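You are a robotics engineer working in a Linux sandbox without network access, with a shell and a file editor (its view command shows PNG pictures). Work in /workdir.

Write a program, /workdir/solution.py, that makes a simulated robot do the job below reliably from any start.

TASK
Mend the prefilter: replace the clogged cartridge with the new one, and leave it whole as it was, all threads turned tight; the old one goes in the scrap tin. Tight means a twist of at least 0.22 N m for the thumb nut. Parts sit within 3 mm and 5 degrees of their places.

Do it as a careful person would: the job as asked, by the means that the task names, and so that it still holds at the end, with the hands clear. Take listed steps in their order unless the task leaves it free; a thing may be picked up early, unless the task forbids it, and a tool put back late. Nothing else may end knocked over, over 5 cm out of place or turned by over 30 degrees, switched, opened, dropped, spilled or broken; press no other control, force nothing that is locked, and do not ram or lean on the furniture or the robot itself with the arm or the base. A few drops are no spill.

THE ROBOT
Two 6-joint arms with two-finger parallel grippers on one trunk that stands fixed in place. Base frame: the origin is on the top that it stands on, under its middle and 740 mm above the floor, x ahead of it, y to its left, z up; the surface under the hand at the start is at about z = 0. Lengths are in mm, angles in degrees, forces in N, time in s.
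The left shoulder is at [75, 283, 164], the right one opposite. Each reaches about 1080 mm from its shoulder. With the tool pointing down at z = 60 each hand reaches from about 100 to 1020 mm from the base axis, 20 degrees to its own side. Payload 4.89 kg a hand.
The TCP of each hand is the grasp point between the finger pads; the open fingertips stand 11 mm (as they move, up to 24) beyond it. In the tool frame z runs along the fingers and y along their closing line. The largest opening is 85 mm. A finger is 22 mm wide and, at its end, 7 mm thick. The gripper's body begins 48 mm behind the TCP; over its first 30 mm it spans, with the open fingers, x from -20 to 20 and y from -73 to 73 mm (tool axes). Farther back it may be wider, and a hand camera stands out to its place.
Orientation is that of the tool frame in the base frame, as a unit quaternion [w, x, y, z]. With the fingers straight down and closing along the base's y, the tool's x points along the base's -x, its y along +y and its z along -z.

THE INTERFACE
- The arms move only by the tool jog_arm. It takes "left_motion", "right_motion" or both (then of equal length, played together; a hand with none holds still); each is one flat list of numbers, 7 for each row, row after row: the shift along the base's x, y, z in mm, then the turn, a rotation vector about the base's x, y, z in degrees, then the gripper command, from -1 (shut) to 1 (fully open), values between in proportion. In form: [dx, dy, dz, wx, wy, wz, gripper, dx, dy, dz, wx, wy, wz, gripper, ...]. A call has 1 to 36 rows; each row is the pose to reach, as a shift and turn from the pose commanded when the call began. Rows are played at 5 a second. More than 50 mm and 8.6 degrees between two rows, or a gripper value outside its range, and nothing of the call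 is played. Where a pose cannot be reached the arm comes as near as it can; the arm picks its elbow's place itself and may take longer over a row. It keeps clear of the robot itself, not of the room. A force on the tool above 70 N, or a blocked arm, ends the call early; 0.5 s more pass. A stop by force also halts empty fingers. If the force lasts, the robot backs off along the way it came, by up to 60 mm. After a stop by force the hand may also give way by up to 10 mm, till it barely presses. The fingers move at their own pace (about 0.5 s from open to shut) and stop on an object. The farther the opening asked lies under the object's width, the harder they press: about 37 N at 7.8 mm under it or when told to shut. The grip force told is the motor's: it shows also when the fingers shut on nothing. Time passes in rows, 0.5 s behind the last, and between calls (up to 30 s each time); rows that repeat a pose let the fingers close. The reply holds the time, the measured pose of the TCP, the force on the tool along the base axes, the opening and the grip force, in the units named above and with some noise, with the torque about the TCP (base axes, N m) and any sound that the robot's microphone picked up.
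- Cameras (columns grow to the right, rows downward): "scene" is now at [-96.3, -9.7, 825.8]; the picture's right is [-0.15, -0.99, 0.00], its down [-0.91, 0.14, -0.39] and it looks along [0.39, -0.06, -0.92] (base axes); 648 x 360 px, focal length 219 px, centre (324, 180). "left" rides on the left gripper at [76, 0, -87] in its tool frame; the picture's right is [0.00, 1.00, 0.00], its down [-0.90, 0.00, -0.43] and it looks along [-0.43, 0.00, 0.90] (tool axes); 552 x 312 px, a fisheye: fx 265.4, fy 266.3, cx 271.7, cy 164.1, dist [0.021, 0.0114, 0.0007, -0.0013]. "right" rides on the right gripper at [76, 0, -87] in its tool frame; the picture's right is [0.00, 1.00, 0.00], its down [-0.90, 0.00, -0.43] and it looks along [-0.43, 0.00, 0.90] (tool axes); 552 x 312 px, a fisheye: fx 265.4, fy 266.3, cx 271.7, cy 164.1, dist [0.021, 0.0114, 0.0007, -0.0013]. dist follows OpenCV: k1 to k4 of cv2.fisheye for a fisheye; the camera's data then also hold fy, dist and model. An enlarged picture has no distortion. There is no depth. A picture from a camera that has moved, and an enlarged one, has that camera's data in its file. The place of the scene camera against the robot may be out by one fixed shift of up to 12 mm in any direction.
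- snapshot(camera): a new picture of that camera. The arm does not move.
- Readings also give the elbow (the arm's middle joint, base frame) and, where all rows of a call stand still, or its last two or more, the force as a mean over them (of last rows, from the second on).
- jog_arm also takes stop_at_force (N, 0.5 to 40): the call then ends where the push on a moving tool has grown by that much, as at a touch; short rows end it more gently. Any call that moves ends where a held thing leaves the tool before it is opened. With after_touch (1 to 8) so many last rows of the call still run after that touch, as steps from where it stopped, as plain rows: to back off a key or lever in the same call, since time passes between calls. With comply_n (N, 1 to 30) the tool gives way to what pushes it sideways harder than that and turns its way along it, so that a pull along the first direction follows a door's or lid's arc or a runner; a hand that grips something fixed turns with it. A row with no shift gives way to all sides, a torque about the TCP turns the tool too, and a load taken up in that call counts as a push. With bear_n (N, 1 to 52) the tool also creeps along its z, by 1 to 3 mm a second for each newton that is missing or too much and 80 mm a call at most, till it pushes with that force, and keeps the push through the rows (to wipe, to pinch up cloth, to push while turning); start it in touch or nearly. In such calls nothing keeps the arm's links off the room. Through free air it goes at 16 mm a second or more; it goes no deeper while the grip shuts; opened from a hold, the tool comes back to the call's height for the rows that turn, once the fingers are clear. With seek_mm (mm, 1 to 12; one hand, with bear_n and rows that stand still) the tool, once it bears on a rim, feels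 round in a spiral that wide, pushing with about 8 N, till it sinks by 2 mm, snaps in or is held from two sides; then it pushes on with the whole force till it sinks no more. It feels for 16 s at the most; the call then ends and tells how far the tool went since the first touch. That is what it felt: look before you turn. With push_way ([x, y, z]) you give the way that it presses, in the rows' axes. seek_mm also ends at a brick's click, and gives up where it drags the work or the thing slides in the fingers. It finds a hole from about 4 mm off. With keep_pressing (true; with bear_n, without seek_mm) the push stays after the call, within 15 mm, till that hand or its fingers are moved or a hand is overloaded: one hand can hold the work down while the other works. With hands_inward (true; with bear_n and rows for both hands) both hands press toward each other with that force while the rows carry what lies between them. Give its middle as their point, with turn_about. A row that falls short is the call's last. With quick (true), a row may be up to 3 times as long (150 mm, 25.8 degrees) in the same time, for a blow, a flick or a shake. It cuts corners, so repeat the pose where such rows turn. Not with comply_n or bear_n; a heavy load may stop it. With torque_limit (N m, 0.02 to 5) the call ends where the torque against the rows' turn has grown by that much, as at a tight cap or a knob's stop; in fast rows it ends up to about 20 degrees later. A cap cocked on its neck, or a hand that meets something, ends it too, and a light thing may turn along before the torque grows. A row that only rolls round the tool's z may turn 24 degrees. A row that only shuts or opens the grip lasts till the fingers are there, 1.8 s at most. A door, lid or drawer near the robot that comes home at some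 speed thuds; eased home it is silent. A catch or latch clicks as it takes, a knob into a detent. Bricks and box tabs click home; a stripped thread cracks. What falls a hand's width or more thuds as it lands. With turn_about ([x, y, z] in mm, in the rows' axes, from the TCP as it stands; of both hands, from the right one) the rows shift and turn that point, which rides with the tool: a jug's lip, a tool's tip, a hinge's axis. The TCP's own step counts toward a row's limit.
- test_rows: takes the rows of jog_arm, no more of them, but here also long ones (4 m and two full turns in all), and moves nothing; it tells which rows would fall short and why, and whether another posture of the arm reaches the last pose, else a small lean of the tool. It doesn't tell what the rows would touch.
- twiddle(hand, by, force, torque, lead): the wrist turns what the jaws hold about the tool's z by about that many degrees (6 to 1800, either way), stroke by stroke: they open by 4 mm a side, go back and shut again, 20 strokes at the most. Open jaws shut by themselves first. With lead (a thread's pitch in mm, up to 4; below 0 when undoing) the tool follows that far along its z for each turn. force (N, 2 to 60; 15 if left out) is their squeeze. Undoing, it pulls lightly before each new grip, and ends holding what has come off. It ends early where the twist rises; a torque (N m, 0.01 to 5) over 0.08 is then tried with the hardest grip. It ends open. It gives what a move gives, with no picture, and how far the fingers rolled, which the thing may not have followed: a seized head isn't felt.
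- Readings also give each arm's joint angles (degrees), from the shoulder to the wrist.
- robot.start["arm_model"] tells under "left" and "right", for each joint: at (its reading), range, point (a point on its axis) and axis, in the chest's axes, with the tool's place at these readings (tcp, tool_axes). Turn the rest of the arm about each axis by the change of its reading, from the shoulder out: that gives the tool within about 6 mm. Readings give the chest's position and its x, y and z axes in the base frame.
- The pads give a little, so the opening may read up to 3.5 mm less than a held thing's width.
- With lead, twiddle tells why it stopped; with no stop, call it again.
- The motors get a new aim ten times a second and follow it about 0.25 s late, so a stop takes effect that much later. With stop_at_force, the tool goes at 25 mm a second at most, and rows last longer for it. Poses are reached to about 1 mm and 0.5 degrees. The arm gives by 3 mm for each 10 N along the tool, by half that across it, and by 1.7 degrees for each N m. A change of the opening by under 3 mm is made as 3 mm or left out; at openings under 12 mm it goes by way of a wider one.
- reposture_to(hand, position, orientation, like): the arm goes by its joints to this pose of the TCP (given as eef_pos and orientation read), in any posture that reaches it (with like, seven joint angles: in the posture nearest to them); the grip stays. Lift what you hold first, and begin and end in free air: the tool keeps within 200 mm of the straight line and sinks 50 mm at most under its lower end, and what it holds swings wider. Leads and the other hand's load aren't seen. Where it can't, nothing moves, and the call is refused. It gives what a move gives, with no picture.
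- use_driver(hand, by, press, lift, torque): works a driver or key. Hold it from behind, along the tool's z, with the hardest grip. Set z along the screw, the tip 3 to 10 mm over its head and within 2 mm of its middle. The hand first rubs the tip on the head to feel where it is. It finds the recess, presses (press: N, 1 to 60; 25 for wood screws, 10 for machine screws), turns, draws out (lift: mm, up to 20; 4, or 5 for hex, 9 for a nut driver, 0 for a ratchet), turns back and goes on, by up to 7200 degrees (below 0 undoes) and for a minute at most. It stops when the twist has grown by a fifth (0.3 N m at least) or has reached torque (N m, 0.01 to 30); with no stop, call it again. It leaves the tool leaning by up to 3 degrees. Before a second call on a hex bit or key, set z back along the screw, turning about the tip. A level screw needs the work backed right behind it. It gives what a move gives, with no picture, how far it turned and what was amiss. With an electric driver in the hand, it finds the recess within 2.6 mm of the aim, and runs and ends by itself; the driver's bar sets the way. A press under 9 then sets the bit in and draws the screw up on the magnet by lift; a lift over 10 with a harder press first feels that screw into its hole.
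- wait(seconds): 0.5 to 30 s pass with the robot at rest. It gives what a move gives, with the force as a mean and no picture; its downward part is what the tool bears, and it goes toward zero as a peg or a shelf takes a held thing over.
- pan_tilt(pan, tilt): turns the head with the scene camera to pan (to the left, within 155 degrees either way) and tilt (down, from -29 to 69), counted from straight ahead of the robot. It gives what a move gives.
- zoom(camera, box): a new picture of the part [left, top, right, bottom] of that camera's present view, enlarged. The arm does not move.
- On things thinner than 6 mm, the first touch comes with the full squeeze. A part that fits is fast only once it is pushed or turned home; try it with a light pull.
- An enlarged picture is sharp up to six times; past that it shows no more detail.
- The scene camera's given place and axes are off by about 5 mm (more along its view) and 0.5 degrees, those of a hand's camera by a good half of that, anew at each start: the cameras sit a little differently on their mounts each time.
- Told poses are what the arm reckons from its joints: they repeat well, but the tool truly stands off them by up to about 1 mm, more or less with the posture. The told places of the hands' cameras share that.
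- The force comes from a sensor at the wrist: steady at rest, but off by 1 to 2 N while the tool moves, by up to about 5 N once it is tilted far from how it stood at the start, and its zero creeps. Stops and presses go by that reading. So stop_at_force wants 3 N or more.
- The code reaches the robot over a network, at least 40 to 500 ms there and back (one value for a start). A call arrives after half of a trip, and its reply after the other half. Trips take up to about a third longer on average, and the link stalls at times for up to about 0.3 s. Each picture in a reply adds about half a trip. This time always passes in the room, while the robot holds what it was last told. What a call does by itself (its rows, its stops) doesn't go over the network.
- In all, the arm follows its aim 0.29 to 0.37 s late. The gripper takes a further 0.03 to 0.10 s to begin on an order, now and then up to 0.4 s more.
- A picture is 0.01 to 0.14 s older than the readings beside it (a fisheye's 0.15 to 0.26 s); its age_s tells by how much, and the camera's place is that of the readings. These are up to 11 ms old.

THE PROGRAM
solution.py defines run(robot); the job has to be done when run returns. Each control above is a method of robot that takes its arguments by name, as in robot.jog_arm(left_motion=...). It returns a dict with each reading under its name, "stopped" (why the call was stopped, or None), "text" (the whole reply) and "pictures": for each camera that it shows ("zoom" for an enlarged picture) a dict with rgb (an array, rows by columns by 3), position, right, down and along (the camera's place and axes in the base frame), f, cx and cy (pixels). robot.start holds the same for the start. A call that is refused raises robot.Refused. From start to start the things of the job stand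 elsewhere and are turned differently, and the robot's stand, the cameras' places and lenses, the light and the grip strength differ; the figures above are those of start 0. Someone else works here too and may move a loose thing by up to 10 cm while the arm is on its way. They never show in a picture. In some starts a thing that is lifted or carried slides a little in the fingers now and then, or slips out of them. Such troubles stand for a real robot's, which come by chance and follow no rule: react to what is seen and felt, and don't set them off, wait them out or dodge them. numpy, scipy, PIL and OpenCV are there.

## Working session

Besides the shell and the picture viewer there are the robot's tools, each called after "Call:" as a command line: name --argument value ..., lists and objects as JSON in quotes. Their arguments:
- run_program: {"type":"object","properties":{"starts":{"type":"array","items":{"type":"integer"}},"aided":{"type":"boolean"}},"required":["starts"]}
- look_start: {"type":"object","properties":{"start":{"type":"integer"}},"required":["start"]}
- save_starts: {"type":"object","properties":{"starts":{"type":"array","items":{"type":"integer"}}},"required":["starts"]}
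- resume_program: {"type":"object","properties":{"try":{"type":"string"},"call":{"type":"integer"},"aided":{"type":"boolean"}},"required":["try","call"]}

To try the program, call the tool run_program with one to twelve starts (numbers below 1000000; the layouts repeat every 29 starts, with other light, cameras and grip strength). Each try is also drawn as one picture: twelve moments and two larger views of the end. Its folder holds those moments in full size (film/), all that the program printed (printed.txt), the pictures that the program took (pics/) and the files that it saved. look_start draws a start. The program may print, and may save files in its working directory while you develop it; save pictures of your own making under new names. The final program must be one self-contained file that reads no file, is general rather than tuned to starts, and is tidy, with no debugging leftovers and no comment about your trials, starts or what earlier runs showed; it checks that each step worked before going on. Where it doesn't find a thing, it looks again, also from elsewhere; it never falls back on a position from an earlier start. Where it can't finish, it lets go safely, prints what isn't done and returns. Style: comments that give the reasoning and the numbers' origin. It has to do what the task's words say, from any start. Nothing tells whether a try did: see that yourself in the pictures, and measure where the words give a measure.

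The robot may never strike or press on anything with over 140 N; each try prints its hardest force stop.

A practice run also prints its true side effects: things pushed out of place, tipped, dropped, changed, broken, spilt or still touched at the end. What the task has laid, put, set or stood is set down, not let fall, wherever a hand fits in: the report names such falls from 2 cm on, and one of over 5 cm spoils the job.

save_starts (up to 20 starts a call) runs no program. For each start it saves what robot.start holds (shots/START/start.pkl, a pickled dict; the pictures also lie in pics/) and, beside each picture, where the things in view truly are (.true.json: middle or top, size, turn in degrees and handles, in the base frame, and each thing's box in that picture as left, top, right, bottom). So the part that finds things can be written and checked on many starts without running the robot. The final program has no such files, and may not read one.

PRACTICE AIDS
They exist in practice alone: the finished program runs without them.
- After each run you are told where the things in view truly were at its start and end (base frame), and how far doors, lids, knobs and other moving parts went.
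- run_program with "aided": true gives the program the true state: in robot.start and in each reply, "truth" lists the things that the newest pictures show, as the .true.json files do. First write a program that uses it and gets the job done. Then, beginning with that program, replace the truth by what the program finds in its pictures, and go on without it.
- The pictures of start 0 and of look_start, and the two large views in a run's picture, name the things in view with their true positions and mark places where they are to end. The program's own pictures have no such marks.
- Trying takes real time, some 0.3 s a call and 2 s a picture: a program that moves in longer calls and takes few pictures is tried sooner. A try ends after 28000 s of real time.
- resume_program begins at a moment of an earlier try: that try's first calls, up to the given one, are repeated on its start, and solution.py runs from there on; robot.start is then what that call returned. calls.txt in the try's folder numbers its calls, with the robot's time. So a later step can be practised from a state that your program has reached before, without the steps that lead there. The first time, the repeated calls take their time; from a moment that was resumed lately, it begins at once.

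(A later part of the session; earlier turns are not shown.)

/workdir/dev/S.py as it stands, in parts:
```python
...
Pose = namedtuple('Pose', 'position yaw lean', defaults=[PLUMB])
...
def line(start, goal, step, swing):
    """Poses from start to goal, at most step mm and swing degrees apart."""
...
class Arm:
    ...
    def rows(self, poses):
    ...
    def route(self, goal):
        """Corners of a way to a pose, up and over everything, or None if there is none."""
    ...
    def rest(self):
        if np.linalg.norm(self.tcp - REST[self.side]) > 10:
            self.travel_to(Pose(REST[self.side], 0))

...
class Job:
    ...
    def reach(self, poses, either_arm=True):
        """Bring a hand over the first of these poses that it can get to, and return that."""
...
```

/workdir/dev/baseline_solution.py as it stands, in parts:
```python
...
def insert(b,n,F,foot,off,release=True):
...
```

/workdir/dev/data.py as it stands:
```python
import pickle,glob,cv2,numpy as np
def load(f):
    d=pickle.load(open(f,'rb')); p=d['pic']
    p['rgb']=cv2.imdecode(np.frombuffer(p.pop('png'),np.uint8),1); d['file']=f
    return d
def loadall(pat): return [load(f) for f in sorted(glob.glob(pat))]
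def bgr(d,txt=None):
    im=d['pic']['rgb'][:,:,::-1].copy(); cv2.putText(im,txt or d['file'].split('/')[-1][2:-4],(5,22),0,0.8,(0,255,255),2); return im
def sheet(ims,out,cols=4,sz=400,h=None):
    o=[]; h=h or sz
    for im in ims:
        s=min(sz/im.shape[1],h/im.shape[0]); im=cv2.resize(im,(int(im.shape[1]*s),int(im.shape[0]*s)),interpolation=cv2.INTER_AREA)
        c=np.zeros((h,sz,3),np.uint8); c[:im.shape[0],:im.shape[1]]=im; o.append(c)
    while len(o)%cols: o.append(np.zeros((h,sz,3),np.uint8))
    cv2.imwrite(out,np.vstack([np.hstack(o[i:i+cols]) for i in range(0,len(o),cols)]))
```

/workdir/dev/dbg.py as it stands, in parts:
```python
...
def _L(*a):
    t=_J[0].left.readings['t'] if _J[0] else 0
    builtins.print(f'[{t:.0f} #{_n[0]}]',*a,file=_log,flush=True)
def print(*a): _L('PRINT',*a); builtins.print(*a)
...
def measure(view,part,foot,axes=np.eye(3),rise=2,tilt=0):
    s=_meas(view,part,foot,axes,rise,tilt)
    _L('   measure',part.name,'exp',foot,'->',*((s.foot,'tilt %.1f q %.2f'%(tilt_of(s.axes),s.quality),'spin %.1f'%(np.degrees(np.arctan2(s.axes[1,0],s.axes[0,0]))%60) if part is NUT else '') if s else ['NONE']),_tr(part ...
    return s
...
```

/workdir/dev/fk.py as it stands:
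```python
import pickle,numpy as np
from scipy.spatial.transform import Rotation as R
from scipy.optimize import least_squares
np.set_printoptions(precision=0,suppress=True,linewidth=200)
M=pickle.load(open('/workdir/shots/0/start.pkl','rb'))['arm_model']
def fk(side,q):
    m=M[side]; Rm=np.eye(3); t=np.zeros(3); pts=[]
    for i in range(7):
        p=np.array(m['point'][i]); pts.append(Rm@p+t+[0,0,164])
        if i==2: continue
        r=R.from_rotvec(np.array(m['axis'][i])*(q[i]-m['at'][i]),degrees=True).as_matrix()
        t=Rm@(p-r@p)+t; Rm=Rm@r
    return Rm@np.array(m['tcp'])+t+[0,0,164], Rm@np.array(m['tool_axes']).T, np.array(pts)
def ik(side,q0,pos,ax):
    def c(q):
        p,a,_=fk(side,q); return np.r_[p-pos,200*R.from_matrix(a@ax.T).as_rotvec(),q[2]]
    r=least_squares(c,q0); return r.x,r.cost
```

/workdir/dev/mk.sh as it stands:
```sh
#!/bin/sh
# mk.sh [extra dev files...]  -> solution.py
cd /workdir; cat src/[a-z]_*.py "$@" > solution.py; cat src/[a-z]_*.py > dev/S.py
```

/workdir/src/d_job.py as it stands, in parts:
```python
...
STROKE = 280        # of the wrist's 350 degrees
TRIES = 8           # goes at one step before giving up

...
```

```bash
cd /workdir; for s in 0 1 2 3 4 5 8 10 19 20; do echo == $s; grep -hE "DROP|short|fail|Mishap|stop stopped" runs/023_start$s/log.txt | sed "s/{'name'.*'centre'://; s/'size': \[[^]]*\], //; s/the commanded pose is now the measured one//" | cut -c1-190; done
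```

```text
== 0
[238 #136] DROP thumb nut at [201. 208.   0.] ang 55  [55.0, 73.0, 13.0], 'yaw': -48.0, 'tilt': 51, 'foot_top_z': [-13.0, 40.0]}
[277 #156] DROP housing at [201. 208.   0.] ang 40  [199.0, 207.0, 33.0], 'yaw': -40.0, 'tilt': 90, 'foot_top_z': [0.0, 67.0]}
[309 #172]    stop stopped in row 14 (left hand): the arm was blocked (hand on something outside);  {} [475.  -23.5 315.1] yaw 64.7 [1.4, -0.2, 2.0] ([466.0, -43.0], 291.0, -25.0, 94)
[309 #172] short the left arm was stopped: stopped in row 14 (left hand): the arm was blocked (hand on something outside); 
[324 #178] DROP sealing disc at [474. -23.   0.] ang 99  [452.0, -81.0, 9.0], 'yaw': -27.0, 'tilt': 0, 'foot_top_z': [0.0, 18.0]}
[348 #192]    stop stopped in row 5 (left hand): the held thing left the tool;  {} [340.4 120.1 186.1] yaw 0.1 [0.3, 1.4, 0.5] ([340.0, 119.0], 26.0, -90.0, 0)
[348 #192] PRINT Mishap: the clogged cartridge slipped out of the fingers.
[392 #216] DROP clogged cartridge at [390. 271.   0.] ang 40  [414.0, 293.0, 24.0], 'yaw': -47.0, 'tilt': 90, 'foot_top_z': [0.0, 48.0]}
[420 #235]    stop stopped in row 5 (left hand): the held thing left the tool;  {} [169.2  89.  167.5] yaw 29.9 [0.0, 0.6, 0.3] ([171.0, 87.0], 0.0, 132.0, 4)
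[420 #235] PRINT Mishap: the new cartridge slipped out of the fingers.
[490 #281] DROP new cartridge at [180.  -2.   0.] ang 40  [194.0, 26.0, 24.0], 'yaw': 152.0, 'tilt': 90, 'foot_top_z': [-10.0, 58.0]}
== 1
[238 #140] DROP thumb nut at [264. -44.   0.] ang 33  [199.0, 148.0, 13.0], 'yaw': -170.0, 'tilt': 51, 'foot_top_z': [-13.0, 40.0]}
[277 #159] DROP housing at [264. -44.   0.] ang 40  [266.0, -40.0, 33.0], 'yaw': -30.0, 'tilt': 90, 'foot_top_z': [0.0, 66.0]}
[316 #179] DROP sealing disc at [369. 271.   0.] ang 39  [359.0, 248.0, 9.0], 'yaw': -20.0, 'tilt': 0, 'foot_top_z': [0.0, 18.0]}
[363 #201] DROP clogged cartridge at [ 180. -128.    0.] ang 40  [207.0, -142.0, 24.0], 'yaw': -34.0, 'tilt': 90, 'foot_top_z': [-5.0, 54.0]}
[397 #221]    stop stopped in row 7 (left hand): the force on the tool passed its limit at 111 N (the readings are from after the stop); the commanded pose is now the me {} [544.4  -1.3 187.
[397 #221] short the left arm was stopped: stopped in row 7 (left hand): the force on the tool passed its limit at 111 N (the readings are from after the stop); 
[410 #227] DROP new cartridge at [537.  -2.   0.] ang 40  [518.0, -45.0, 24.0], 'yaw': 145.0, 'tilt': 90, 'foot_top_z': [-3.0, 51.0]}
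== 2
[249 #144] DROP thumb nut at [222. 187.   0.] ang 59  [68.0, -247.0, 11.0], 'yaw': -9.0, 'tilt': 180, 'foot_top_z': [0.0, 22.0]}
[292 #166] DROP housing at [222. 187.   0.] ang 34  [228.0, 203.0, 33.0], 'yaw': -19.0, 'tilt': 90, 'foot_top_z': [0.0, 66.0]}
[337 #188] DROP sealing disc at [432. 208.   0.] ang 86  [270.0, 111.0, 9.0], 'yaw': 28.0, 'tilt': 0, 'foot_top_z': [0.0, 18.0]}
[380 #210] DROP clogged cartridge at [432. 208.   0.] ang 40  [452.0, 228.0, 24.0], 'yaw': -45.0, 'tilt': 90, 'foot_top_z': [0.0, 48.0]}
[428 #233] DROP new cartridge at [411. -86.   0.] ang 38  [432.0, -64.0, 24.0], 'yaw': 136.0, 'tilt': 90, 'foot_top_z': [-7.0, 55.0]}
== 3
[228 #146] DROP thumb nut at [180. 166.   0.] ang 45  [165.0, 131.0, 13.0], 'yaw': 40.0, 'tilt': 51, 'foot_top_z': [-13.0, 40.0]}
[266 #168] DROP housing at [411. 271.   0.] ang 31  [421.0, 289.0, 33.0], 'yaw': -28.0, 'tilt': 90, 'foot_top_z': [0.0, 66.0]}
[309 #190] DROP sealing disc at [222.  -2.   0.] ang 71  [217.0, -19.0, 302.0], 'yaw': -18.0, 'tilt': 72, 'foot_top_z': [276.0, 329.0]}
[349 #212] DROP clogged cartridge at [222. 229.   0.] ang 40  [243.0, 260.0, 24.0], 'yaw': -35.0, 'tilt': 90, 'foot_top_z': [0.0, 48.0]}
[395 #238] DROP new cartridge at [ 201. -128.    0.] ang 26  [428.0, 30.0, 48.0], 'yaw': 137.0, 'tilt': 0, 'foot_top_z': [0.0, 95.0]}
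[445 #271] TEXT ['left hand out of reach, approached as far as the arm can: row 6 (row 6: the arm would meet the other arm; short by 5.0 mm and 0.0 degrees)']
[445 #271] fail the left arm fell short of [ 166. -232.  148.]
== 4
[270 #142] DROP thumb nut at [243. -65.   0.] ang 72  [-9.0, -327.0, 11.0], 'yaw': -4.0, 'tilt': 180, 'foot_top_z': [0.0, 22.0]}
[316 #163] DROP housing at [243. -65.   0.] ang 39  [265.0, -43.0, 33.0], 'yaw': -44.0, 'tilt': 90, 'foot_top_z': [0.0, 67.0]}
[364 #185] DROP sealing disc at [390. 229.   0.] ang 55  [382.0, 191.0, 9.0], 'yaw': -13.0, 'tilt': 0, 'foot_top_z': [0.0, 18.0]}
[412 #207] DROP clogged cartridge at [243. 208.   0.] ang 35  [154.0, 124.0, 24.0], 'yaw': -47.0, 'tilt': 90, 'foot_top_z': [0.0, 48.0]}
[464 #233] DROP new cartridge at [243. 208.   0.] ang 32  [204.0, 178.0, 48.0], 'yaw': 78.0, 'tilt': 0, 'foot_top_z': [0.0, 95.0]}
== 5
[281 #150] DROP thumb nut at [180. 166.   0.] ang 37  [154.0, 420.0, 11.0], 'yaw': 142.0, 'tilt': 180, 'foot_top_z': [0.0, 22.0]}
[327 #172] DROP housing at [180. 166.   0.] ang 40  [190.0, 175.0, 33.0], 'yaw': -47.0, 'tilt': 90, 'foot_top_z': [-2.0, 69.0]}
[377 #194] DROP sealing disc at [495. -23.   0.] ang 60  [506.0, -144.0, 14.0], 'yaw': 62.0, 'tilt': 136, 'foot_top_z': [-16.0, 43.0]}
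[401 #206]    stop stopped in row 7 (left hand): the held thing left the tool;  {} [339.8 120.3 218.2] yaw -0.3 [-0.3, -0.3, -0.1] ([339.0, 120.0], 26.0, -91.0, 0)
[401 #206] PRINT Mishap: the clogged cartridge slipped out of the fingers.
[449 #228] DROP clogged cartridge at [495. -23.   0.] ang 40  [508.0, -6.0, 24.0], 'yaw': -37.0, 'tilt': 90, 'foot_top_z': [0.0, 48.0]}
[500 #253] DROP new cartridge at [222. -44.   0.] ang 31  [133.0, -118.0, 24.0], 'yaw': 130.0, 'tilt': 90, 'foot_top_z': [-6.0, 54.0]}
== 8
[232 #146] DROP thumb nut at [243. 229.   0.] ang 62  [125.0, 34.0, 13.0], 'yaw': -36.0, 'tilt': 51, 'foot_top_z': [-13.0, 40.0]}
[271 #168] DROP housing at [243. 229.   0.] ang 40  [236.0, 225.0, 33.0], 'yaw': -56.0, 'tilt': 90, 'foot_top_z': [-1.0, 67.0]}
[314 #190] DROP sealing disc at [411. -44.   0.] ang 82  [262.0, -136.0, 9.0], 'yaw': 13.0, 'tilt': 180, 'foot_top_z': [0.0, 18.0]}
[355 #212] DROP clogged cartridge at [411. -44.   0.] ang 26  [437.0, -46.0, 24.0], 'yaw': -70.0, 'tilt': 90, 'foot_top_z': [-5.0, 54.0]}
[401 #237] DROP new cartridge at [390. 208.   0.] ang 40  [406.0, 236.0, 24.0], 'yaw': -29.0, 'tilt': 90, 'foot_top_z': [-10.0, 58.0]}
== 10
[259 #145] DROP thumb nut at [201. 208.   0.] ang 67  [51.0, 31.0, 17.0], 'yaw': -172.0, 'tilt': 69, 'foot_top_z': [-7.0, 40.0]}
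[290 #161] TEXT ["left hand out of reach, approached as far as the arm can: row 6 (row 6: the arm would meet the robot's body; short by 11.0 mm and 3.0 degrees)"]
[290 #161] short the left arm fell short of [201. 208. 196.]
[304 #167] DROP housing at [201. 208.   0.] ang 40  [206.0, 235.0, 33.0], 'yaw': -11.0, 'tilt': 90, 'foot_top_z': [0.0, 66.0]}
[350 #189] DROP sealing disc at [411. 271.   0.] ang 81  [350.0, 273.0, 9.0], 'yaw': -151.0, 'tilt': 180, 'foot_top_z': [0.0, 18.0]}
[396 #211] DROP clogged cartridge at [264. -23.   0.] ang 40  [292.0, -2.0, 24.0], 'yaw': -53.0, 'tilt': 90, 'foot_top_z': [0.0, 49.0]}
[446 #237] DROP new cartridge at [180. 124.   0.] ang 40  [230.0, 59.0, 24.0], 'yaw': -60.0, 'tilt': 90, 'foot_top_z': [-5.0, 53.0]}
[459 #244] TEXT ["left hand out of reach, approached as far as the arm can: row 17 (row 17: the arm would meet the robot's body; short by 7.0 mm and 0.0 degrees)"]
[459 #244] fail the left arm fell short of [ 63.  32. 129.]
== 19
[237 #145] DROP thumb nut at [180. 166.   0.] ang 89  [153.0, 47.0, 11.0], 'yaw': 14.0, 'tilt': 180, 'foot_top_z': [0.0, 22.0]}
[276 #166] DROP housing at [180. 166.   0.] ang 40  [188.0, 172.0, 33.0], 'yaw': -58.0, 'tilt': 90, 'foot_top_z': [0.0, 66.0]}
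[305 #182]    stop stopped in row 14 (left hand): the arm was blocked (hand on something outside);  {} [496.  -22.8 320.4] yaw 30.4 [4.2, 3.5, -2.0] ([478.0, -34.0], 297.0, -58.0, 94)
[305 #182] short the left arm was stopped: stopped in row 14 (left hand): the arm was blocked (hand on something outside); 
[318 #188] DROP sealing disc at [495. -23.   0.] ang 99  [451.0, -45.0, 9.0], 'yaw': -58.0, 'tilt': 0, 'foot_top_z': [0.0, 18.0]}
[359 #210] DROP clogged cartridge at [390. 271.   0.] ang 40  [409.0, 293.0, 24.0], 'yaw': -41.0, 'tilt': 90, 'foot_top_z': [0.0, 48.0]}
[403 #233] DROP new cartridge at [306. 271.   0.] ang 40  [314.0, 304.0, 24.0], 'yaw': -13.0, 'tilt': 90, 'foot_top_z': [-4.0, 52.0]}
== 20
[258 #146] DROP thumb nut at [201. 208.   0.] ang 54  [59.0, 111.0, 11.0], 'yaw': -66.0, 'tilt': 0, 'foot_top_z': [0.0, 22.0]}
[301 #168] DROP housing at [201. 208.   0.] ang 40  [210.0, 221.0, 33.0], 'yaw': -35.0, 'tilt': 90, 'foot_top_z': [0.0, 67.0]}
[344 #190] DROP sealing disc at [411. 271.   0.] ang 36  [367.0, 231.0, 9.0], 'yaw': -54.0, 'tilt': 0, 'foot_top_z': [0.0, 18.0]}
[386 #210] DROP clogged cartridge at [474. 271.   0.] ang 31  [444.0, 237.0, 48.0], 'yaw': -39.0, 'tilt': 0, 'foot_top_z': [0.0, 95.0]}
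[435 #235] DROP new cartridge at [222. -44.   0.] ang 40  [250.0, -25.0, 24.0], 'yaw': 125.0, 'tilt': 90, 'foot_top_z': [-3.0, 51.0]}
```

```bash
cd /workdir
python - <<'E'
import sys; sys.path.insert(0,'dev')
from data import *
ds=loadall('runs/023_*/d_*near_thumbnut.pkl')+loadall('runs/023_*/d_*near_sealingdisc.pkl')+loadall('runs/023_*/d_*near_housing.pkl')[:4]+loadall('runs/023_*/d_*near_newcartridge.pkl')[:4]
N={'thumbnut':'thumb nut','sealingdisc':'sealing disc','housing':'filter housing','newcartridge':'new cartridge'}
print(len(ds))
sheet([bgr(d,d['file'].split('/')[1][4:]+' t%d'%d['truth'][N[d['tag'][5:]]]['tilt']) for d in ds],'/tmp/a.png',6,300)
E
```

```text
24
```

View /tmp/a.png

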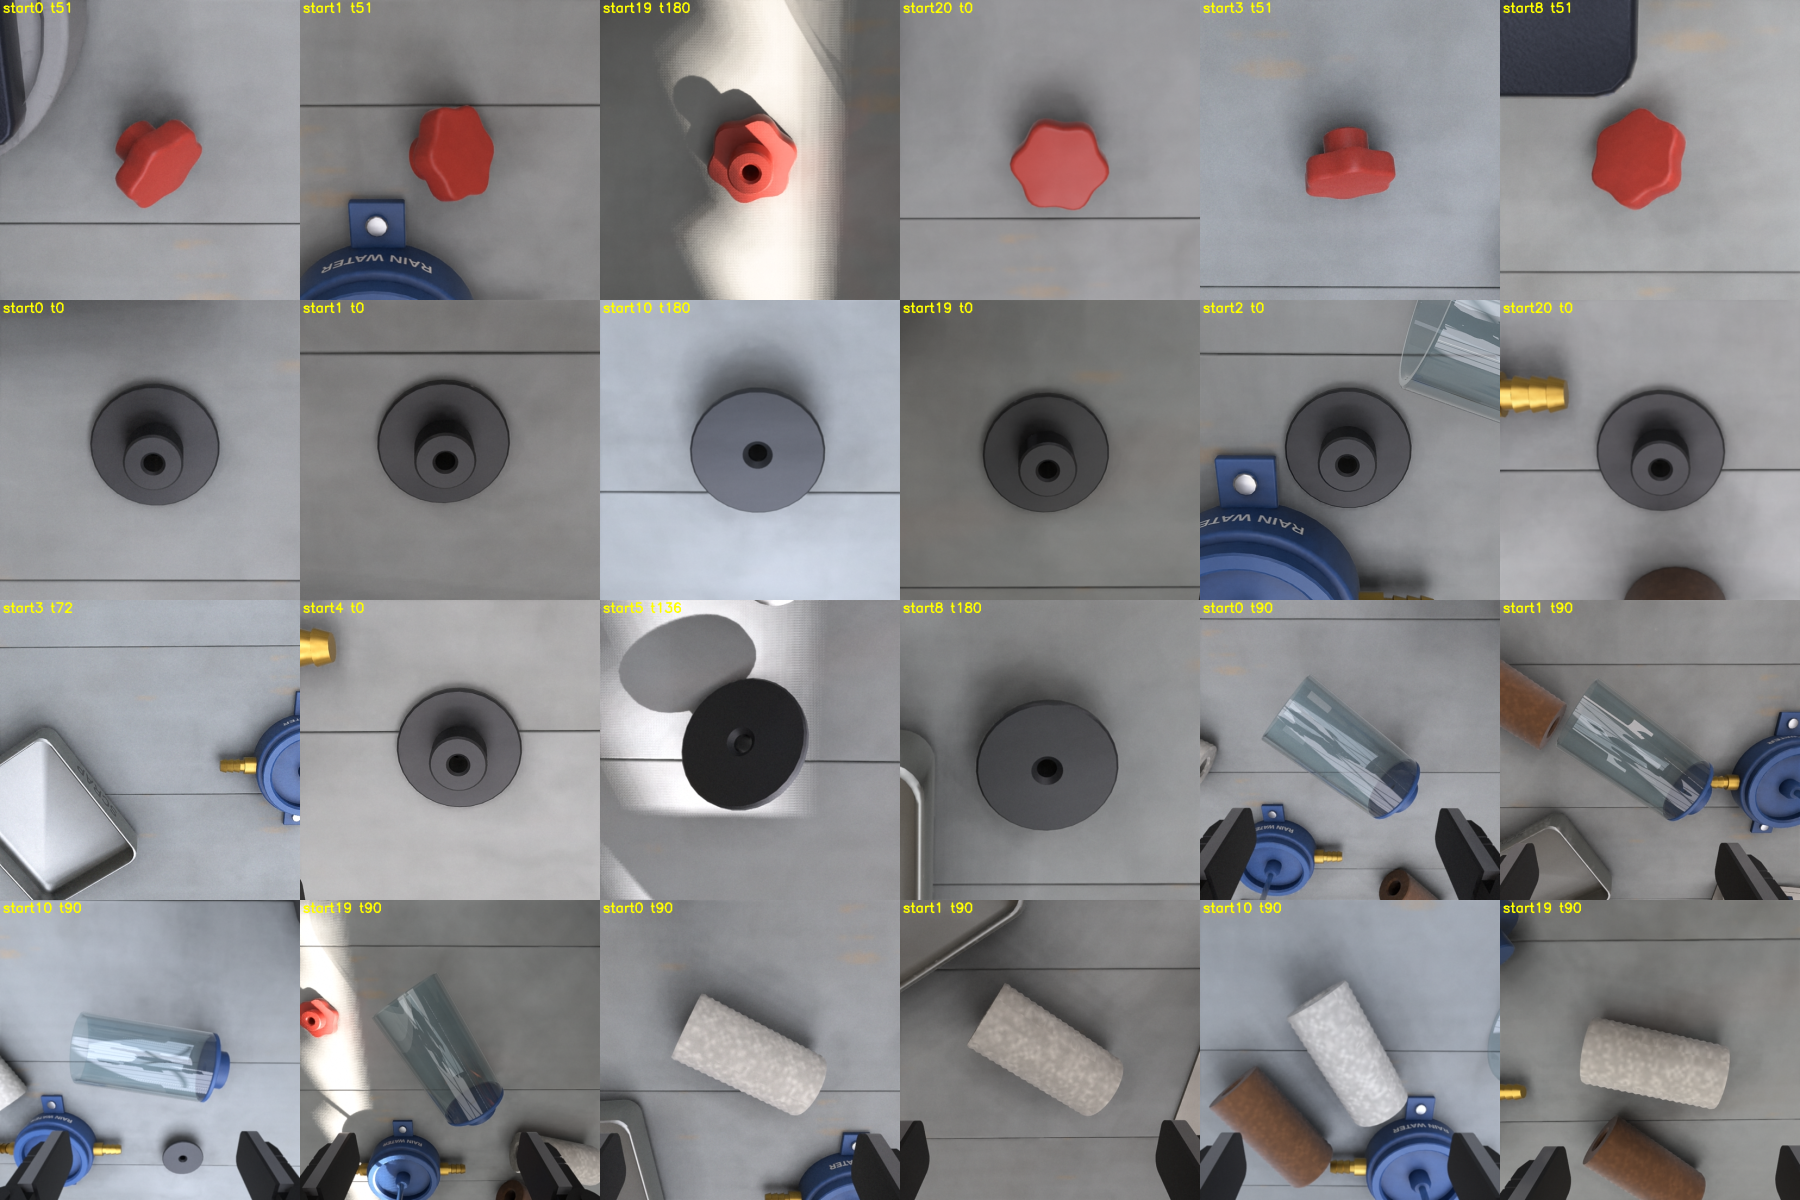

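```bash
cd /workdir && sed -i 's/^TRIES = 8 /TRIES = 4 /' src/d_job.py && dev/mk.sh dev/dbg.py && cat > dev/ev.sh <<'E'
#!/bin/sh
# ev.sh runprefix : mishaps and the stop lines before them
cd /workdir; for d in runs/$1_*; do echo "== $d $(tail -1 $d/log.txt | cut -c1-70)"; grep -hE "left the tool|Mishap|TEXT|stopped in row.*(blocked|limit at)" $d/log.txt | sed 's/stop stopped in row//; s/; the commanded pose is now the measured one//; s/PRINT Mishap://; s/the held thing left the tool/LEFT/' | grep -v "slipped out" | cut -c1-${2:-170} | head -${3:-8}; done
E
chmod +x dev/ev.sh
```

```text
(no output)
```

Call:
run_program --starts '[146,147,148,149,150,153,155,156,158,160,163,165]' --aided true

```text
start 146: the program ran to its end; ended at 773 s after 430 calls; force stops 0; side effects: none; picture: runs/024_start146/film.png
truly, at the start (base frame, mm): new cartridge middle [359.0, 13.0, 48.0], turned 123.0 degrees; sealing disc middle [290.0, 120.0, 130.0], turned -90.0 degrees; filter housing middle [290.0, 120.0, 94.0], turned -90.0 degrees; thumb nut middle [290.0, 120.0, 173.0], turned -90.0 degrees; clogged cartridge middle [290.0, 120.0, 74.0], turned -90.0 degrees; scrap top [415.0, -146.0, 4.0], turned -60.0 degrees; leaflet middle [551.0, 280.0, 133.0], turned -97.0 degrees; scrap tin middle [415.0, -146.0, 18.0], turned -60.0 degrees
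truly, at the end (base frame, mm): new cartridge middle [290.0, 120.0, 74.0], turned 123.0 degrees; sealing disc middle [290.0, 120.0, 130.0], turned -90.0 degrees; filter housing middle [290.0, 119.0, 94.0], turned -90.0 degrees; thumb nut middle [290.0, 120.0, 173.0], turned -36.0 degrees; clogged cartridge middle [412.0, -150.0, 52.0], turned -90.0 degrees; scrap top [415.0, -146.0, 4.0], turned -60.0 degrees; leaflet middle [551.0, 280.0, 133.0], turned -97.0 degrees; scrap tin middle [415.0, -146.0, 18.0], turned -60.0 degrees
The prefilter is mended.

start 147: the program ran to its end; ended at 782 s after 444 calls; force stops 0; side effects: none; picture: runs/024_start147/film.png
truly, at the start (base frame, mm): new cartridge middle [196.0, -38.0, 48.0], turned 65.0 degrees; sealing disc middle [340.0, 70.0, 130.0], turned -90.0 degrees; filter housing middle [340.0, 70.0, 94.0], turned -90.0 degrees; thumb nut middle [340.0, 70.0, 173.0], turned -90.0 degrees; clogged cartridge middle [340.0, 70.0, 74.0], turned -90.0 degrees; scrap top [255.0, -231.0, 4.0], turned -119.0 degrees; leaflet middle [647.0, 119.0, 133.0], turned -101.0 degrees; scrap tin middle [255.0, -231.0, 18.0], turned -119.0 degrees
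truly, at the end (base frame, mm): new cartridge middle [340.0, 69.0, 74.0], turned 65.0 degrees; sealing disc middle [340.0, 70.0, 130.0], turned -94.0 degrees; filter housing middle [340.0, 69.0, 94.0], turned -90.0 degrees; thumb nut middle [340.0, 70.0, 173.0], turned -26.0 degrees; clogged cartridge middle [253.0, -232.0, 52.0], turned -90.0 degrees; scrap top [255.0, -231.0, 4.0], turned -119.0 degrees
The prefilter is mended.

start 148: the program ran to its end; ended at 644 s after 502 calls; force stops 0; side effects: none; picture: runs/024_start148/film.png
truly, at the start (base frame, mm): new cartridge middle [428.0, 30.0, 48.0], turned 137.0 degrees; sealing disc middle [340.0, 120.0, 130.0], turned -90.0 degrees; filter housing middle [340.0, 120.0, 94.0], turned -90.0 degrees; thumb nut middle [340.0, 120.0, 173.0], turned -90.0 degrees; clogged cartridge middle [340.0, 120.0, 74.0], turned -90.0 degrees; scrap top [395.0, -123.0, 4.0], turned -146.0 degrees; leaflet middle [656.0, 159.0, 133.0], turned -96.0 degrees; scrap tin middle [395.0, -123.0, 18.0], turned -146.0 degrees
truly, at the end (base frame, mm): new cartridge middle [340.0, 121.0, 74.0], turned 136.0 degrees; sealing disc middle [340.0, 120.0, 130.0], turned -90.0 degrees; filter housing middle [339.0, 120.0, 94.0], turned -90.0 degrees; thumb nut middle [104.0, 212.0, 11.0], turned -110.0 degrees; clogged cartridge middle [396.0, -122.0, 52.0], turned -90.0 degrees; scrap top [395.0, -123.0, 4.0], turned -146.0 degrees; scrap tin middle [395.0, -123.0, 18.0], turned -146.0 degrees
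Mishap: the thumb nut is out of reach.
Mishap: the thumb nut is out of reach.
Mishap: the thumb nut is out of reach.
Mishap: the thumb nut is out of reach.
Not done: screw the thumb nut tight.

start 149: the program ran to its end; ended at 896 s after 669 calls; force stops 0; side effects: none; picture: runs/024_start149/film.png
truly, at the start (base frame, mm): new cartridge middle [220.0, 86.0, 48.0], turned 36.0 degrees; sealing disc middle [340.0, 70.0, 130.0], turned -90.0 degrees; filter housing middle [340.0, 70.0, 94.0], turned -90.0 degrees; thumb nut middle [340.0, 70.0, 173.0], turned -90.0 degrees; clogged cartridge middle [340.0, 70.0, 74.0], turned -90.0 degrees; scrap top [394.0, -173.0, 4.0], turned -154.0 degrees; leaflet middle [633.0, 110.0, 133.0], turned -95.0 degrees
truly, at the end (base frame, mm): new cartridge middle [340.0, 70.0, 74.0], turned 36.0 degrees; sealing disc middle [219.0, 305.0, 9.0], turned -156.0 degrees; filter housing middle [242.0, -66.0, 68.0], turned -94.0 degrees; thumb nut middle [431.0, 208.0, 11.0], turned -117.0 degrees; clogged cartridge middle [389.0, -171.0, 52.0], turned -86.0 degrees; scrap top [394.0, -173.0, 4.0], turned -154.0 degrees; scrap tin middle [394.0, -173.0, 18.0], turned -154.0 degrees
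Mishap: the sealing disc slipped out of the fingers.
Mishap: the sealing disc slipped out of the fingers.
Mishap: the sealing disc is nowhere to be seen.
Mishap: the sealing disc is nowhere to be seen.
Mishap: the sealing disc is nowhere to be seen.
Not done: fit the sealing disc; fit the housing; screw the thumb nut tight.

start 150: the program ran to its end; ended at 869 s after 581 calls; force stops 0; side effects: none; picture: runs/024_start150/film.png
truly, at the start (base frame, mm): new cartridge middle [239.0, 55.0, 48.0], turned -1.0 degrees; sealing disc middle [340.0, 120.0, 130.0], turned -90.0 degrees; filter housing middle [340.0, 120.0, 94.0], turned -90.0 degrees; thumb nut middle [340.0, 120.0, 173.0], turned -90.0 degrees; clogged cartridge middle [340.0, 120.0, 74.0], turned -90.0 degrees; scrap top [365.0, -161.0, 4.0], turned -124.0 degrees; leaflet middle [528.0, 264.0, 133.0], turned -89.0 degrees; scrap tin middle [365.0, -161.0, 18.0], turned -124.0 degrees
truly, at the end (base frame, mm): new cartridge middle [224.0, -76.0, 24.0], turned -6.0 degrees; sealing disc middle [180.0, -42.0, 9.0], turned -75.0 degrees; filter housing middle [473.0, -22.0, 68.0], turned -90.0 degrees; thumb nut middle [200.0, 209.0, 11.0], turned -123.0 degrees; clogged cartridge middle [362.0, -163.0, 52.0], turned -90.0 degrees; leaflet middle [528.0, 264.0, 133.0], turned -89.0 degrees; scrap tin middle [365.0, -161.0, 18.0], turned -124.0 degrees
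Mishap: the new cartridge slipped out of the fingers.
Mishap: the new cartridge is nowhere to be seen.
Mishap: the new cartridge is nowhere to be seen.
Mishap: the new cartridge is nowhere to be seen.
Not done: fit the new cartridge; fit the sealing disc; fit the housing; screw the thumb nut tight.

start 153: the program ran to its end; ended at 753 s after 431 calls; force stops 0; side effects: none; picture: runs/024_start153/film.png
truly, at the start (base frame, mm): new cartridge middle [232.0, -83.0, 48.0], turned -145.0 degrees; sealing disc middle [290.0, 70.0, 130.0], turned -90.0 degrees; filter housing middle [290.0, 70.0, 94.0], turned -90.0 degrees; thumb nut middle [290.0, 70.0, 173.0], turned -90.0 degrees; clogged cartridge middle [290.0, 70.0, 74.0], turned -90.0 degrees; scrap top [306.0, -255.0, 4.0], turned -95.0 degrees; leaflet middle [574.0, 171.0, 133.0], turned -84.0 degrees
truly, at the end (base frame, mm): new cartridge middle [290.0, 69.0, 74.0], turned -142.0 degrees; sealing disc middle [290.0, 70.0, 130.0], turned -95.0 degrees; filter housing middle [291.0, 70.0, 94.0], turned -90.0 degrees; thumb nut middle [290.0, 70.0, 173.0], turned -30.0 degrees; clogged cartridge middle [305.0, -253.0, 52.0], turned -90.0 degrees; scrap top [306.0, -255.0, 4.0], turned -95.0 degrees; leaflet middle [574.0, 171.0, 133.0], turned -84.0 degrees
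The prefilter is mended.

start 155: the program ran to its end; ended at 583 s after 500 calls; force stops 0; side effects: rf clogged was dropped, not set down; picture: runs/024_start155/film.png
truly, at the start (base frame, mm): new cartridge middle [146.0, 19.0, 48.0], turned 20.0 degrees; sealing disc middle [340.0, 120.0, 130.0], turned -90.0 degrees; filter housing middle [340.0, 120.0, 94.0], turned -90.0 degrees; thumb nut middle [340.0, 120.0, 173.0], turned -90.0 degrees; clogged cartridge middle [340.0, 120.0, 74.0], turned -90.0 degrees; scrap top [307.0, -213.0, 4.0], turned -112.0 degrees; leaflet middle [544.0, 21.0, 133.0], turned -96.0 degrees; scrap tin middle [307.0, -213.0, 18.0], turned -112.0 degrees
truly, at the end (base frame, mm): new cartridge middle [146.0, 19.0, 48.0], turned 20.0 degrees; sealing disc middle [411.0, 271.0, 9.0], turned -90.0 degrees; filter housing middle [368.0, -47.0, 68.0], turned -89.0 degrees; thumb nut middle [180.0, 165.0, 11.0], turned -117.0 degrees; clogged cartridge middle [322.0, -111.0, 24.0], turned 71.0 degrees; scrap top [308.0, -214.0, 4.0], turned -112.0 degrees
Mishap: the clogged cartridge slipped out of the fingers.
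Mishap: the clogged cartridge is nowhere to be seen.
Mishap: the clogged cartridge is nowhere to be seen.
Mishap: the clogged cartridge is nowhere to be seen.
Not done: put the clogged cartridge in the scrap tin; fit the new cartridge; fit the sealing disc; fit the housing; screw the thumb nut tight.

start 156: the program ran to its end; ended at 850 s after 440 calls; force stops 0; side effects: none; picture: runs/024_start156/film.png
truly, at the start (base frame, mm): new cartridge middle [174.0, -100.0, 48.0], turned 50.0 degrees; sealing disc middle [240.0, 70.0, 130.0], turned -90.0 degrees; filter housing middle [240.0, 70.0, 94.0], turned -90.0 degrees; thumb nut middle [240.0, 70.0, 173.0], turned -90.0 degrees; clogged cartridge middle [240.0, 70.0, 74.0], turned -90.0 degrees; scrap top [298.0, -221.0, 4.0], turned -88.0 degrees; leaflet middle [533.0, 148.0, 133.0], turned -89.0 degrees
truly, at the end (base frame, mm): new cartridge middle [240.0, 70.0, 74.0], turned 50.0 degrees; sealing disc middle [239.0, 70.0, 130.0], turned -90.0 degrees; filter housing middle [240.0, 70.0, 94.0], turned -90.0 degrees; thumb nut middle [240.0, 70.0, 173.0], turned -30.0 degrees; clogged cartridge middle [296.0, -223.0, 52.0], turned -90.0 degrees; scrap top [298.0, -221.0, 4.0], turned -88.0 degrees; leaflet middle [533.0, 148.0, 133.0], turned -89.0 degrees
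The prefilter is mended.

start 158: the program ran to its end; ended at 751 s after 441 calls; force stops 0; side effects: none; picture: runs/024_start158/film.png
truly, at the start (base frame, mm): new cartridge middle [221.0, -22.0, 48.0], turned -177.0 degrees; sealing disc middle [340.0, 120.0, 130.0], turned -90.0 degrees; filter housing middle [340.0, 120.0, 94.0], turned -90.0 degrees; thumb nut middle [340.0, 120.0, 173.0], turned -90.0 degrees; clogged cartridge middle [340.0, 120.0, 74.0], turned -90.0 degrees; scrap top [355.0, -175.0, 4.0], turned -99.0 degrees; leaflet middle [578.0, 245.0, 133.0], turned -105.0 degrees; scrap tin middle [355.0, -175.0, 18.0], turned -99.0 degrees
truly, at the end (base frame, mm): new cartridge middle [340.0, 119.0, 74.0], turned -177.0 degrees; sealing disc middle [340.0, 120.0, 130.0], turned -95.0 degrees; filter housing middle [340.0, 121.0, 94.0], turned -91.0 degrees; thumb nut middle [340.0, 120.0, 173.0], turned -23.0 degrees; clogged cartridge middle [352.0, -180.0, 52.0], turned -95.0 degrees; scrap top [355.0, -175.0, 4.0], turned -99.0 degrees; leaflet middle [578.0, 245.0, 133.0], turned -105.0 degrees; scrap tin middle [355.0, -175.0, 18.0], turned -99.0 degrees
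The prefilter is mended.

start 160: the program ran to its end; ended at 804 s after 476 calls; force stops 0; side effects: none; picture: runs/024_start160/film.png
truly, at the start (base frame, mm): new cartridge middle [399.0, -120.0, 48.0], turned -16.0 degrees; sealing disc middle [340.0, 20.0, 130.0], turned -90.0 degrees; filter housing middle [340.0, 20.0, 94.0], turned -90.0 degrees; thumb nut middle [340.0, 20.0, 173.0], turned -90.0 degrees; clogged cartridge middle [340.0, 20.0, 74.0], turned -90.0 degrees; scrap top [368.0, -309.0, 4.0], turned -56.0 degrees; leaflet middle [636.0, -39.0, 133.0], turned -79.0 degrees; scrap tin middle [368.0, -309.0, 18.0], turned -56.0 degrees
truly, at the end (base frame, mm): new cartridge middle [340.0, 21.0, 74.0], turned -16.0 degrees; sealing disc middle [339.0, 20.0, 130.0], turned -141.0 degrees; filter housing middle [340.0, 20.0, 94.0], turned -94.0 degrees; thumb nut middle [340.0, 20.0, 173.0], turned -33.0 degrees; clogged cartridge middle [364.0, -313.0, 52.0], turned -82.0 degrees; scrap top [368.0, -309.0, 4.0], turned -56.0 degrees; leaflet middle [636.0, -39.0, 133.0], turned -79.0 degrees; scrap tin middle [368.0, -309.0, 18.0], turned -56.0 degrees
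Mishap: the clogged cartridge slipped out of the fingers.
Mishap: the sealing disc slipped out of the fingers.
The prefilter is mended.

start 163: the program ran to its end; ended at 778 s after 425 calls; force stops 0; side effects: none; picture: runs/024_start163/film.png
truly, at the start (base frame, mm): new cartridge middle [299.0, 3.0, 48.0], turned 95.0 degrees; sealing disc middle [340.0, 120.0, 130.0], turned -90.0 degrees; filter housing middle [340.0, 120.0, 94.0], turned -90.0 degrees; thumb nut middle [340.0, 120.0, 173.0], turned -90.0 degrees; clogged cartridge middle [340.0, 120.0, 74.0], turned -90.0 degrees; scrap top [352.0, -220.0, 4.0], turned -71.0 degrees; scrap tin middle [352.0, -220.0, 18.0], turned -71.0 degrees; leaflet middle [617.0, 110.0, 133.0], turned -102.0 degrees
truly, at the end (base frame, mm): new cartridge middle [340.0, 120.0, 74.0], turned 65.0 degrees; sealing disc middle [340.0, 120.0, 130.0], turned -90.0 degrees; filter housing middle [339.0, 120.0, 94.0], turned -90.0 degrees; thumb nut middle [340.0, 120.0, 173.0], turned -51.0 degrees; clogged cartridge middle [351.0, -217.0, 52.0], turned -90.0 degrees; scrap top [352.0, -220.0, 4.0], turned -71.0 degrees; scrap tin middle [352.0, -220.0, 18.0], turned -71.0 degrees
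The prefilter is mended.

start 165: the program ran to its end; ended at 757 s after 436 calls; force stops 0; side effects: none; picture: runs/024_start165/film.png
truly, at the start (base frame, mm): new cartridge middle [258.0, 47.0, 48.0], turned 116.0 degrees; sealing disc middle [340.0, 120.0, 130.0], turned -90.0 degrees; filter housing middle [340.0, 120.0, 94.0], turned -90.0 degrees; thumb nut middle [340.0, 120.0, 173.0], turned -90.0 degrees; clogged cartridge middle [340.0, 120.0, 74.0], turned -90.0 degrees; scrap top [428.0, -69.0, 4.0], turned -62.0 degrees; scrap tin middle [428.0, -69.0, 18.0], turned -62.0 degrees
truly, at the end (base frame, mm): new cartridge middle [340.0, 119.0, 74.0], turned 86.0 degrees; sealing disc middle [340.0, 120.0, 130.0], turned -55.0 degrees; filter housing middle [339.0, 120.0, 94.0], turned -93.0 degrees; thumb nut middle [340.0, 120.0, 173.0], turned -37.0 degrees; clogged cartridge middle [428.0, -70.0, 52.0], turned -89.0 degrees; scrap top [428.0, -69.0, 4.0], turned -62.0 degrees; leaflet middle [682.0, 201.0, 133.0], turned -89.0 degrees
The prefilter is mended.
```

```bash
cd /workdir; dev/ev.sh 024 190 4; echo; grep -n -B8 -A8 "slipped" runs/024_start155/log.txt | cut -c1-200; grep -n -B5 -A3 "slipped" runs/024_start149/log.txt | cut -c1-230;  grep -n -B5 -A5 "out of reach" runs/024_start148/log.txt | cut -c1-200 | head -14
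```

```text
== runs/024_start146 [772 #405] PRINT The prefilter is mended.
== runs/024_start147 [782 #417] PRINT The prefilter is mended.
== runs/024_start148 [609 #323] PRINT Not done: screw the thumb nut tight.
[609 #323]  the thumb nut is out of reach.
[609 #323]  the thumb nut is out of reach.
[609 #323]  the thumb nut is out of reach.
[609 #323]  the thumb nut is out of reach.
== runs/024_start149 [896 #464] PRINT Not done: fit the sealing disc; fit the housing; scre
[363 #188]     2 (left hand): LEFT {'stop_at_force': 10} [284.2 229.7  44.7] yaw -0.5 [0.1, 1.6, 0.5] ([284.0, 231.0], 0.0, -114.0, 0)
[554 #284] TEXT ['heard: thud']
[554 #284]     16 (left hand): LEFT {} [283.6 231.3 266.4] yaw 0.0 [-0.5, 0.9, -0.5] ([223.0, 296.0], -3.0, -139.0, 158)
[670 #344]  the sealing disc is nowhere to be seen.
== runs/024_start150 [868 #464] PRINT Not done: fit the new cartridge; fit the sealing disc
[479 #241] TEXT ['heard: thud']
[479 #241]     14 (left hand): LEFT {} [239.6  53.6 294.4] yaw 0.0 [0.2, 0.6, 0.7] ([225.0, -74.0], -2.0, -6.0, 91)
[603 #316]  the new cartridge is nowhere to be seen.
[730 #389]  the new cartridge is nowhere to be seen.
== runs/024_start153 [753 #406] PRINT The prefilter is mended.
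== runs/024_start155 [583 #405] PRINT Not done: put the clogged cartridge in the scrap tin;
[349 #219] TEXT ['heard: thud']
[349 #219]     10 (left hand): LEFT {} [316.8 -97.  309.6] yaw 0.0 [0.0, 0.3, -0.2] ([299.0, -85.0], -3.0, -48.0, 26)
[426 #281]  the clogged cartridge is nowhere to be seen.
[502 #342]  the clogged cartridge is nowhere to be seen.
== runs/024_start156 [850 #410] PRINT The prefilter is mended.
== runs/024_start158 [751 #416] PRINT The prefilter is mended.
== runs/024_start160 [804 #444] PRINT The prefilter is mended.
[370 #217] TEXT ['heard: thud']
[370 #217]     10 (right hand): LEFT {} [340.   20.3 270.2] yaw 0.3 [-0.2, 0.7, 0.0] ([340.0, 20.0], 26.0, -83.0, 0)
[501 #289] TEXT ['heard: thud']
[501 #289]     13 (right hand): LEFT {} [348.1 187.4 214.8] yaw 0.3 [0.1, 1.0, 0.4] ([349.0, 187.0], 0.0, -141.0, 0)
== runs/024_start163 [778 #400] PRINT The prefilter is mended.
== runs/024_start165 [757 #411] PRINT The prefilter is mended.

66-[332 #209]    measure clogged cartridge exp [339.  120.2  26. ] -> [339.3 120.2  25.7] tilt 0.0 q 0.83  ([340.0, 120.0], 26.0, -90.0, 0)
67-[332 #209] grip left clogged cartridge
68-[342 #216] scrap left
69-[346 #217] check_grasp left
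70-[346 #218]    measure clogged cartridge exp [339.3 119.3 207.3] -> [339.6 120.  206.9] tilt 0.2 q 0.89  ([340.0, 120.0], 207.0, -90.0, 0)
71-[346 #218]    grasp top [-0.5 -0.   7.4] [-0.1 -0.4]
72-[349 #219] TEXT ['heard: thud']
73-[349 #219]    stop stopped in row 10 (left hand): the held thing left the tool; the commanded pose is now the measured one {} [316.8 -97.  309.6] yaw 0.0 [0.0, 0.3, -0.2] ([299.0, -85.0], -3.0, -48
74:[349 #219] PRINT Mishap: the clogged cartridge slipped out of the fingers.
75-[349 #219] recover left
76-[350 #220] discard left
77-[354 #223]    tin [ 304.5 -216.5    0. ] 68 0.96
78-[365 #228]    measure clogged cartridge exp [339.3 120.2  25.7] -> NONE ([322.0, -111.0], -3.0, 71.0, 90)
79-[365 #228] search left clogged cartridge
80-[368 #231]    measure clogged cartridge exp [339.  120.2  26. ] -> NONE ([322.0, -111.0], -3.0, 71.0, 90)
81-[376 #237]    measure clogged cartridge exp [ 325.5 -119.     0. ] -> NONE ([322.0, -111.0], -3.0, 71.0, 90)
82-[379 #242]    measure clogged cartridge exp [ 271.5 -101.     0. ] -> NONE ([322.0, -111.0], -3.0, 71.0, 90)
58-[349 #184] check_grasp left
59-[349 #185]    measure sealing disc exp [285.3 228.5 280. ] -> [285.2 228.3 280. ] tilt 0.4 q 0.91  ([284.0, 228.0], 281.0, -99.0, 0)
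60-[349 #185]    grasp top [-0.5 -0.3 11.9] [0.7 0.3]
61-[349 #185] set_down left [285. 229.   0.] 0
62-[363 #188]    stop stopped in row 2 (left hand): the held thing left the tool; the commanded pose is now the measured one {'stop_at_force': 10} [284.2 229.7  44.7] yaw -0.5 [0.1, 1.6, 0.5] ([284.0, 231.0], 0.0, -114.0, 0)
63:[363 #188] PRINT Mishap: the sealing disc slipped out of the fingers.
64-[363 #188] recover left
65-[368 #190] take_off left sealing disc
66-[377 #195]    measure sealing disc exp [340.1  69.9 120.3] -> NONE ([284.0, 231.0], 0.0, -114.0, 0)
--
105-[537 #275]    measure sealing disc exp [284.3 231.3  -1.3] -> [284.1 230.8  -0.3] tilt 0.0 q 0.92  ([284.0, 231.0], 0.0, -114.0, 0)
106-[537 #275] grip left sealing disc
107-[550 #283] fit_on_rod left
108-[554 #284] TEXT ['heard: thud']
109-[554 #284]    stop stopped in row 16 (left hand): the held thing left the tool; the commanded pose is now the measured one {} [283.6 231.3 266.4] yaw 0.0 [-0.5, 0.9, -0.5] ([223.0, 296.0], -3.0, -139.0, 158)
110:[554 #284] PRINT Mishap: the sealing disc slipped out of the fingers.
111-[554 #284] recover left
112-[558 #286] put_on left sealing disc
113-[562 #289]    tin [ 388.5 -167.     0. ] 28 0.47
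117-[589 #314]    tin [ 369. -101.    0.] 36 0.25
118-[589 #315]    measure thumb nut exp [104.1 210.7  -7.8] -> [104.9 211.3   2.2] tilt 0.0 q 0.98 spin 40.0 ([104.0, 212.0], 0.0, -110.0, 0)
119-[589 #316]    measure thumb nut exp [104.1 210.7  -7.8] -> [104.8 211.3   1.6] tilt 0.0 q 0.98 spin 40.0 ([104.0, 212.0], 0.0, -110.0, 0)
120-[589 #316] search left thumb nut
121-[599 #322]    measure thumb nut exp [103.5 211.    0. ] -> [104.1 211.7  -0.7] tilt 0.0 q 0.87 spin 40.1 ([104.0, 212.0], 0.0, -110.0, 0)
122:[609 #323] PRINT Mishap: the thumb nut is out of reach.
123-[609 #323] recover right
124-[609 #323] fasten right
125:[609 #323] PRINT Mishap: the thumb nut is out of reach.
126-[609 #323] recover left
127-[609 #323] fasten left
128:[609 #323] PRINT Mishap: the thumb nut is out of reach.
129-[609 #323] recover right
130-[609 #323] fasten right
```

```bash
cd /workdir
cat > dev/x2.py <<'E'

def run(robot):
    job=Job(robot); _J[0]=job; job.right.rest(); job.left.rest()
    out=[]
    for x in (260,220,180,140,100,60,20,-20):
        row=''
        for y in range(480,-401,-40):
            c=''
            for arm in (job.left,job.right):
                if (arm.side=='left' and y<-300) or (arm.side=='right' and y>300): c+='.'; continue
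                k='.'
                for ch,yaw in zip('0abcdef',(0,60,-60,120,-120,170,-170)):
                    if arm.route(Pose(np.array([x,y,30.]),yaw)): k=ch; break
                c+=k
            row+=c+' '
        _L('%4d'%x,row)
    _L('    ',' '.join('%2d'%(y//40) for y in range(480,-401,-40)))
    for p,yaw in (((104,212,30),0),((104,212,30),120),((104,212,30),-120),((104,212,30),170),((100,0,30),170),((140,360,30),170)):
        a=job.left; r=robot.test_rows(left_motion=a.rows(line(a.pose,Pose(np.array([p[0],p[1],310.]),yaw),70,30)+[Pose(np.array(p,float),yaw)]))
        _L(p,yaw,r['text'][:500].replace('\n',' | '))
E
dev/mk.sh dev/dbg.py dev/x2.py
```

```text
(no output)
```

Call:
run_program --starts '[3]' --aided true

```text
start 3: the program ran to its end; ended at 117 s after 1194 calls; force stops 0; side effects: none; picture: runs/025_start3/film.png
truly, at the start (base frame, mm): new cartridge middle [428.0, 30.0, 48.0], turned 137.0 degrees; sealing disc middle [340.0, 120.0, 130.0], turned -90.0 degrees; filter housing middle [340.0, 120.0, 94.0], turned -90.0 degrees; thumb nut middle [340.0, 120.0, 173.0], turned -90.0 degrees; clogged cartridge middle [340.0, 120.0, 74.0], turned -90.0 degrees; scrap top [395.0, -123.0, 4.0], turned -146.0 degrees; scrap tin middle [395.0, -123.0, 18.0], turned -146.0 degrees; leaflet middle [656.0, 159.0, 133.0], turned -96.0 degrees
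truly, at the end (base frame, mm): new cartridge middle [428.0, 30.0, 48.0], turned 137.0 degrees; sealing disc middle [340.0, 120.0, 130.0], turned -90.0 degrees; filter housing middle [340.0, 120.0, 94.0], turned -90.0 degrees; thumb nut middle [340.0, 120.0, 173.0], turned -90.0 degrees; clogged cartridge middle [340.0, 120.0, 74.0], turned -90.0 degrees; scrap top [395.0, -123.0, 4.0], turned -146.0 degrees
```

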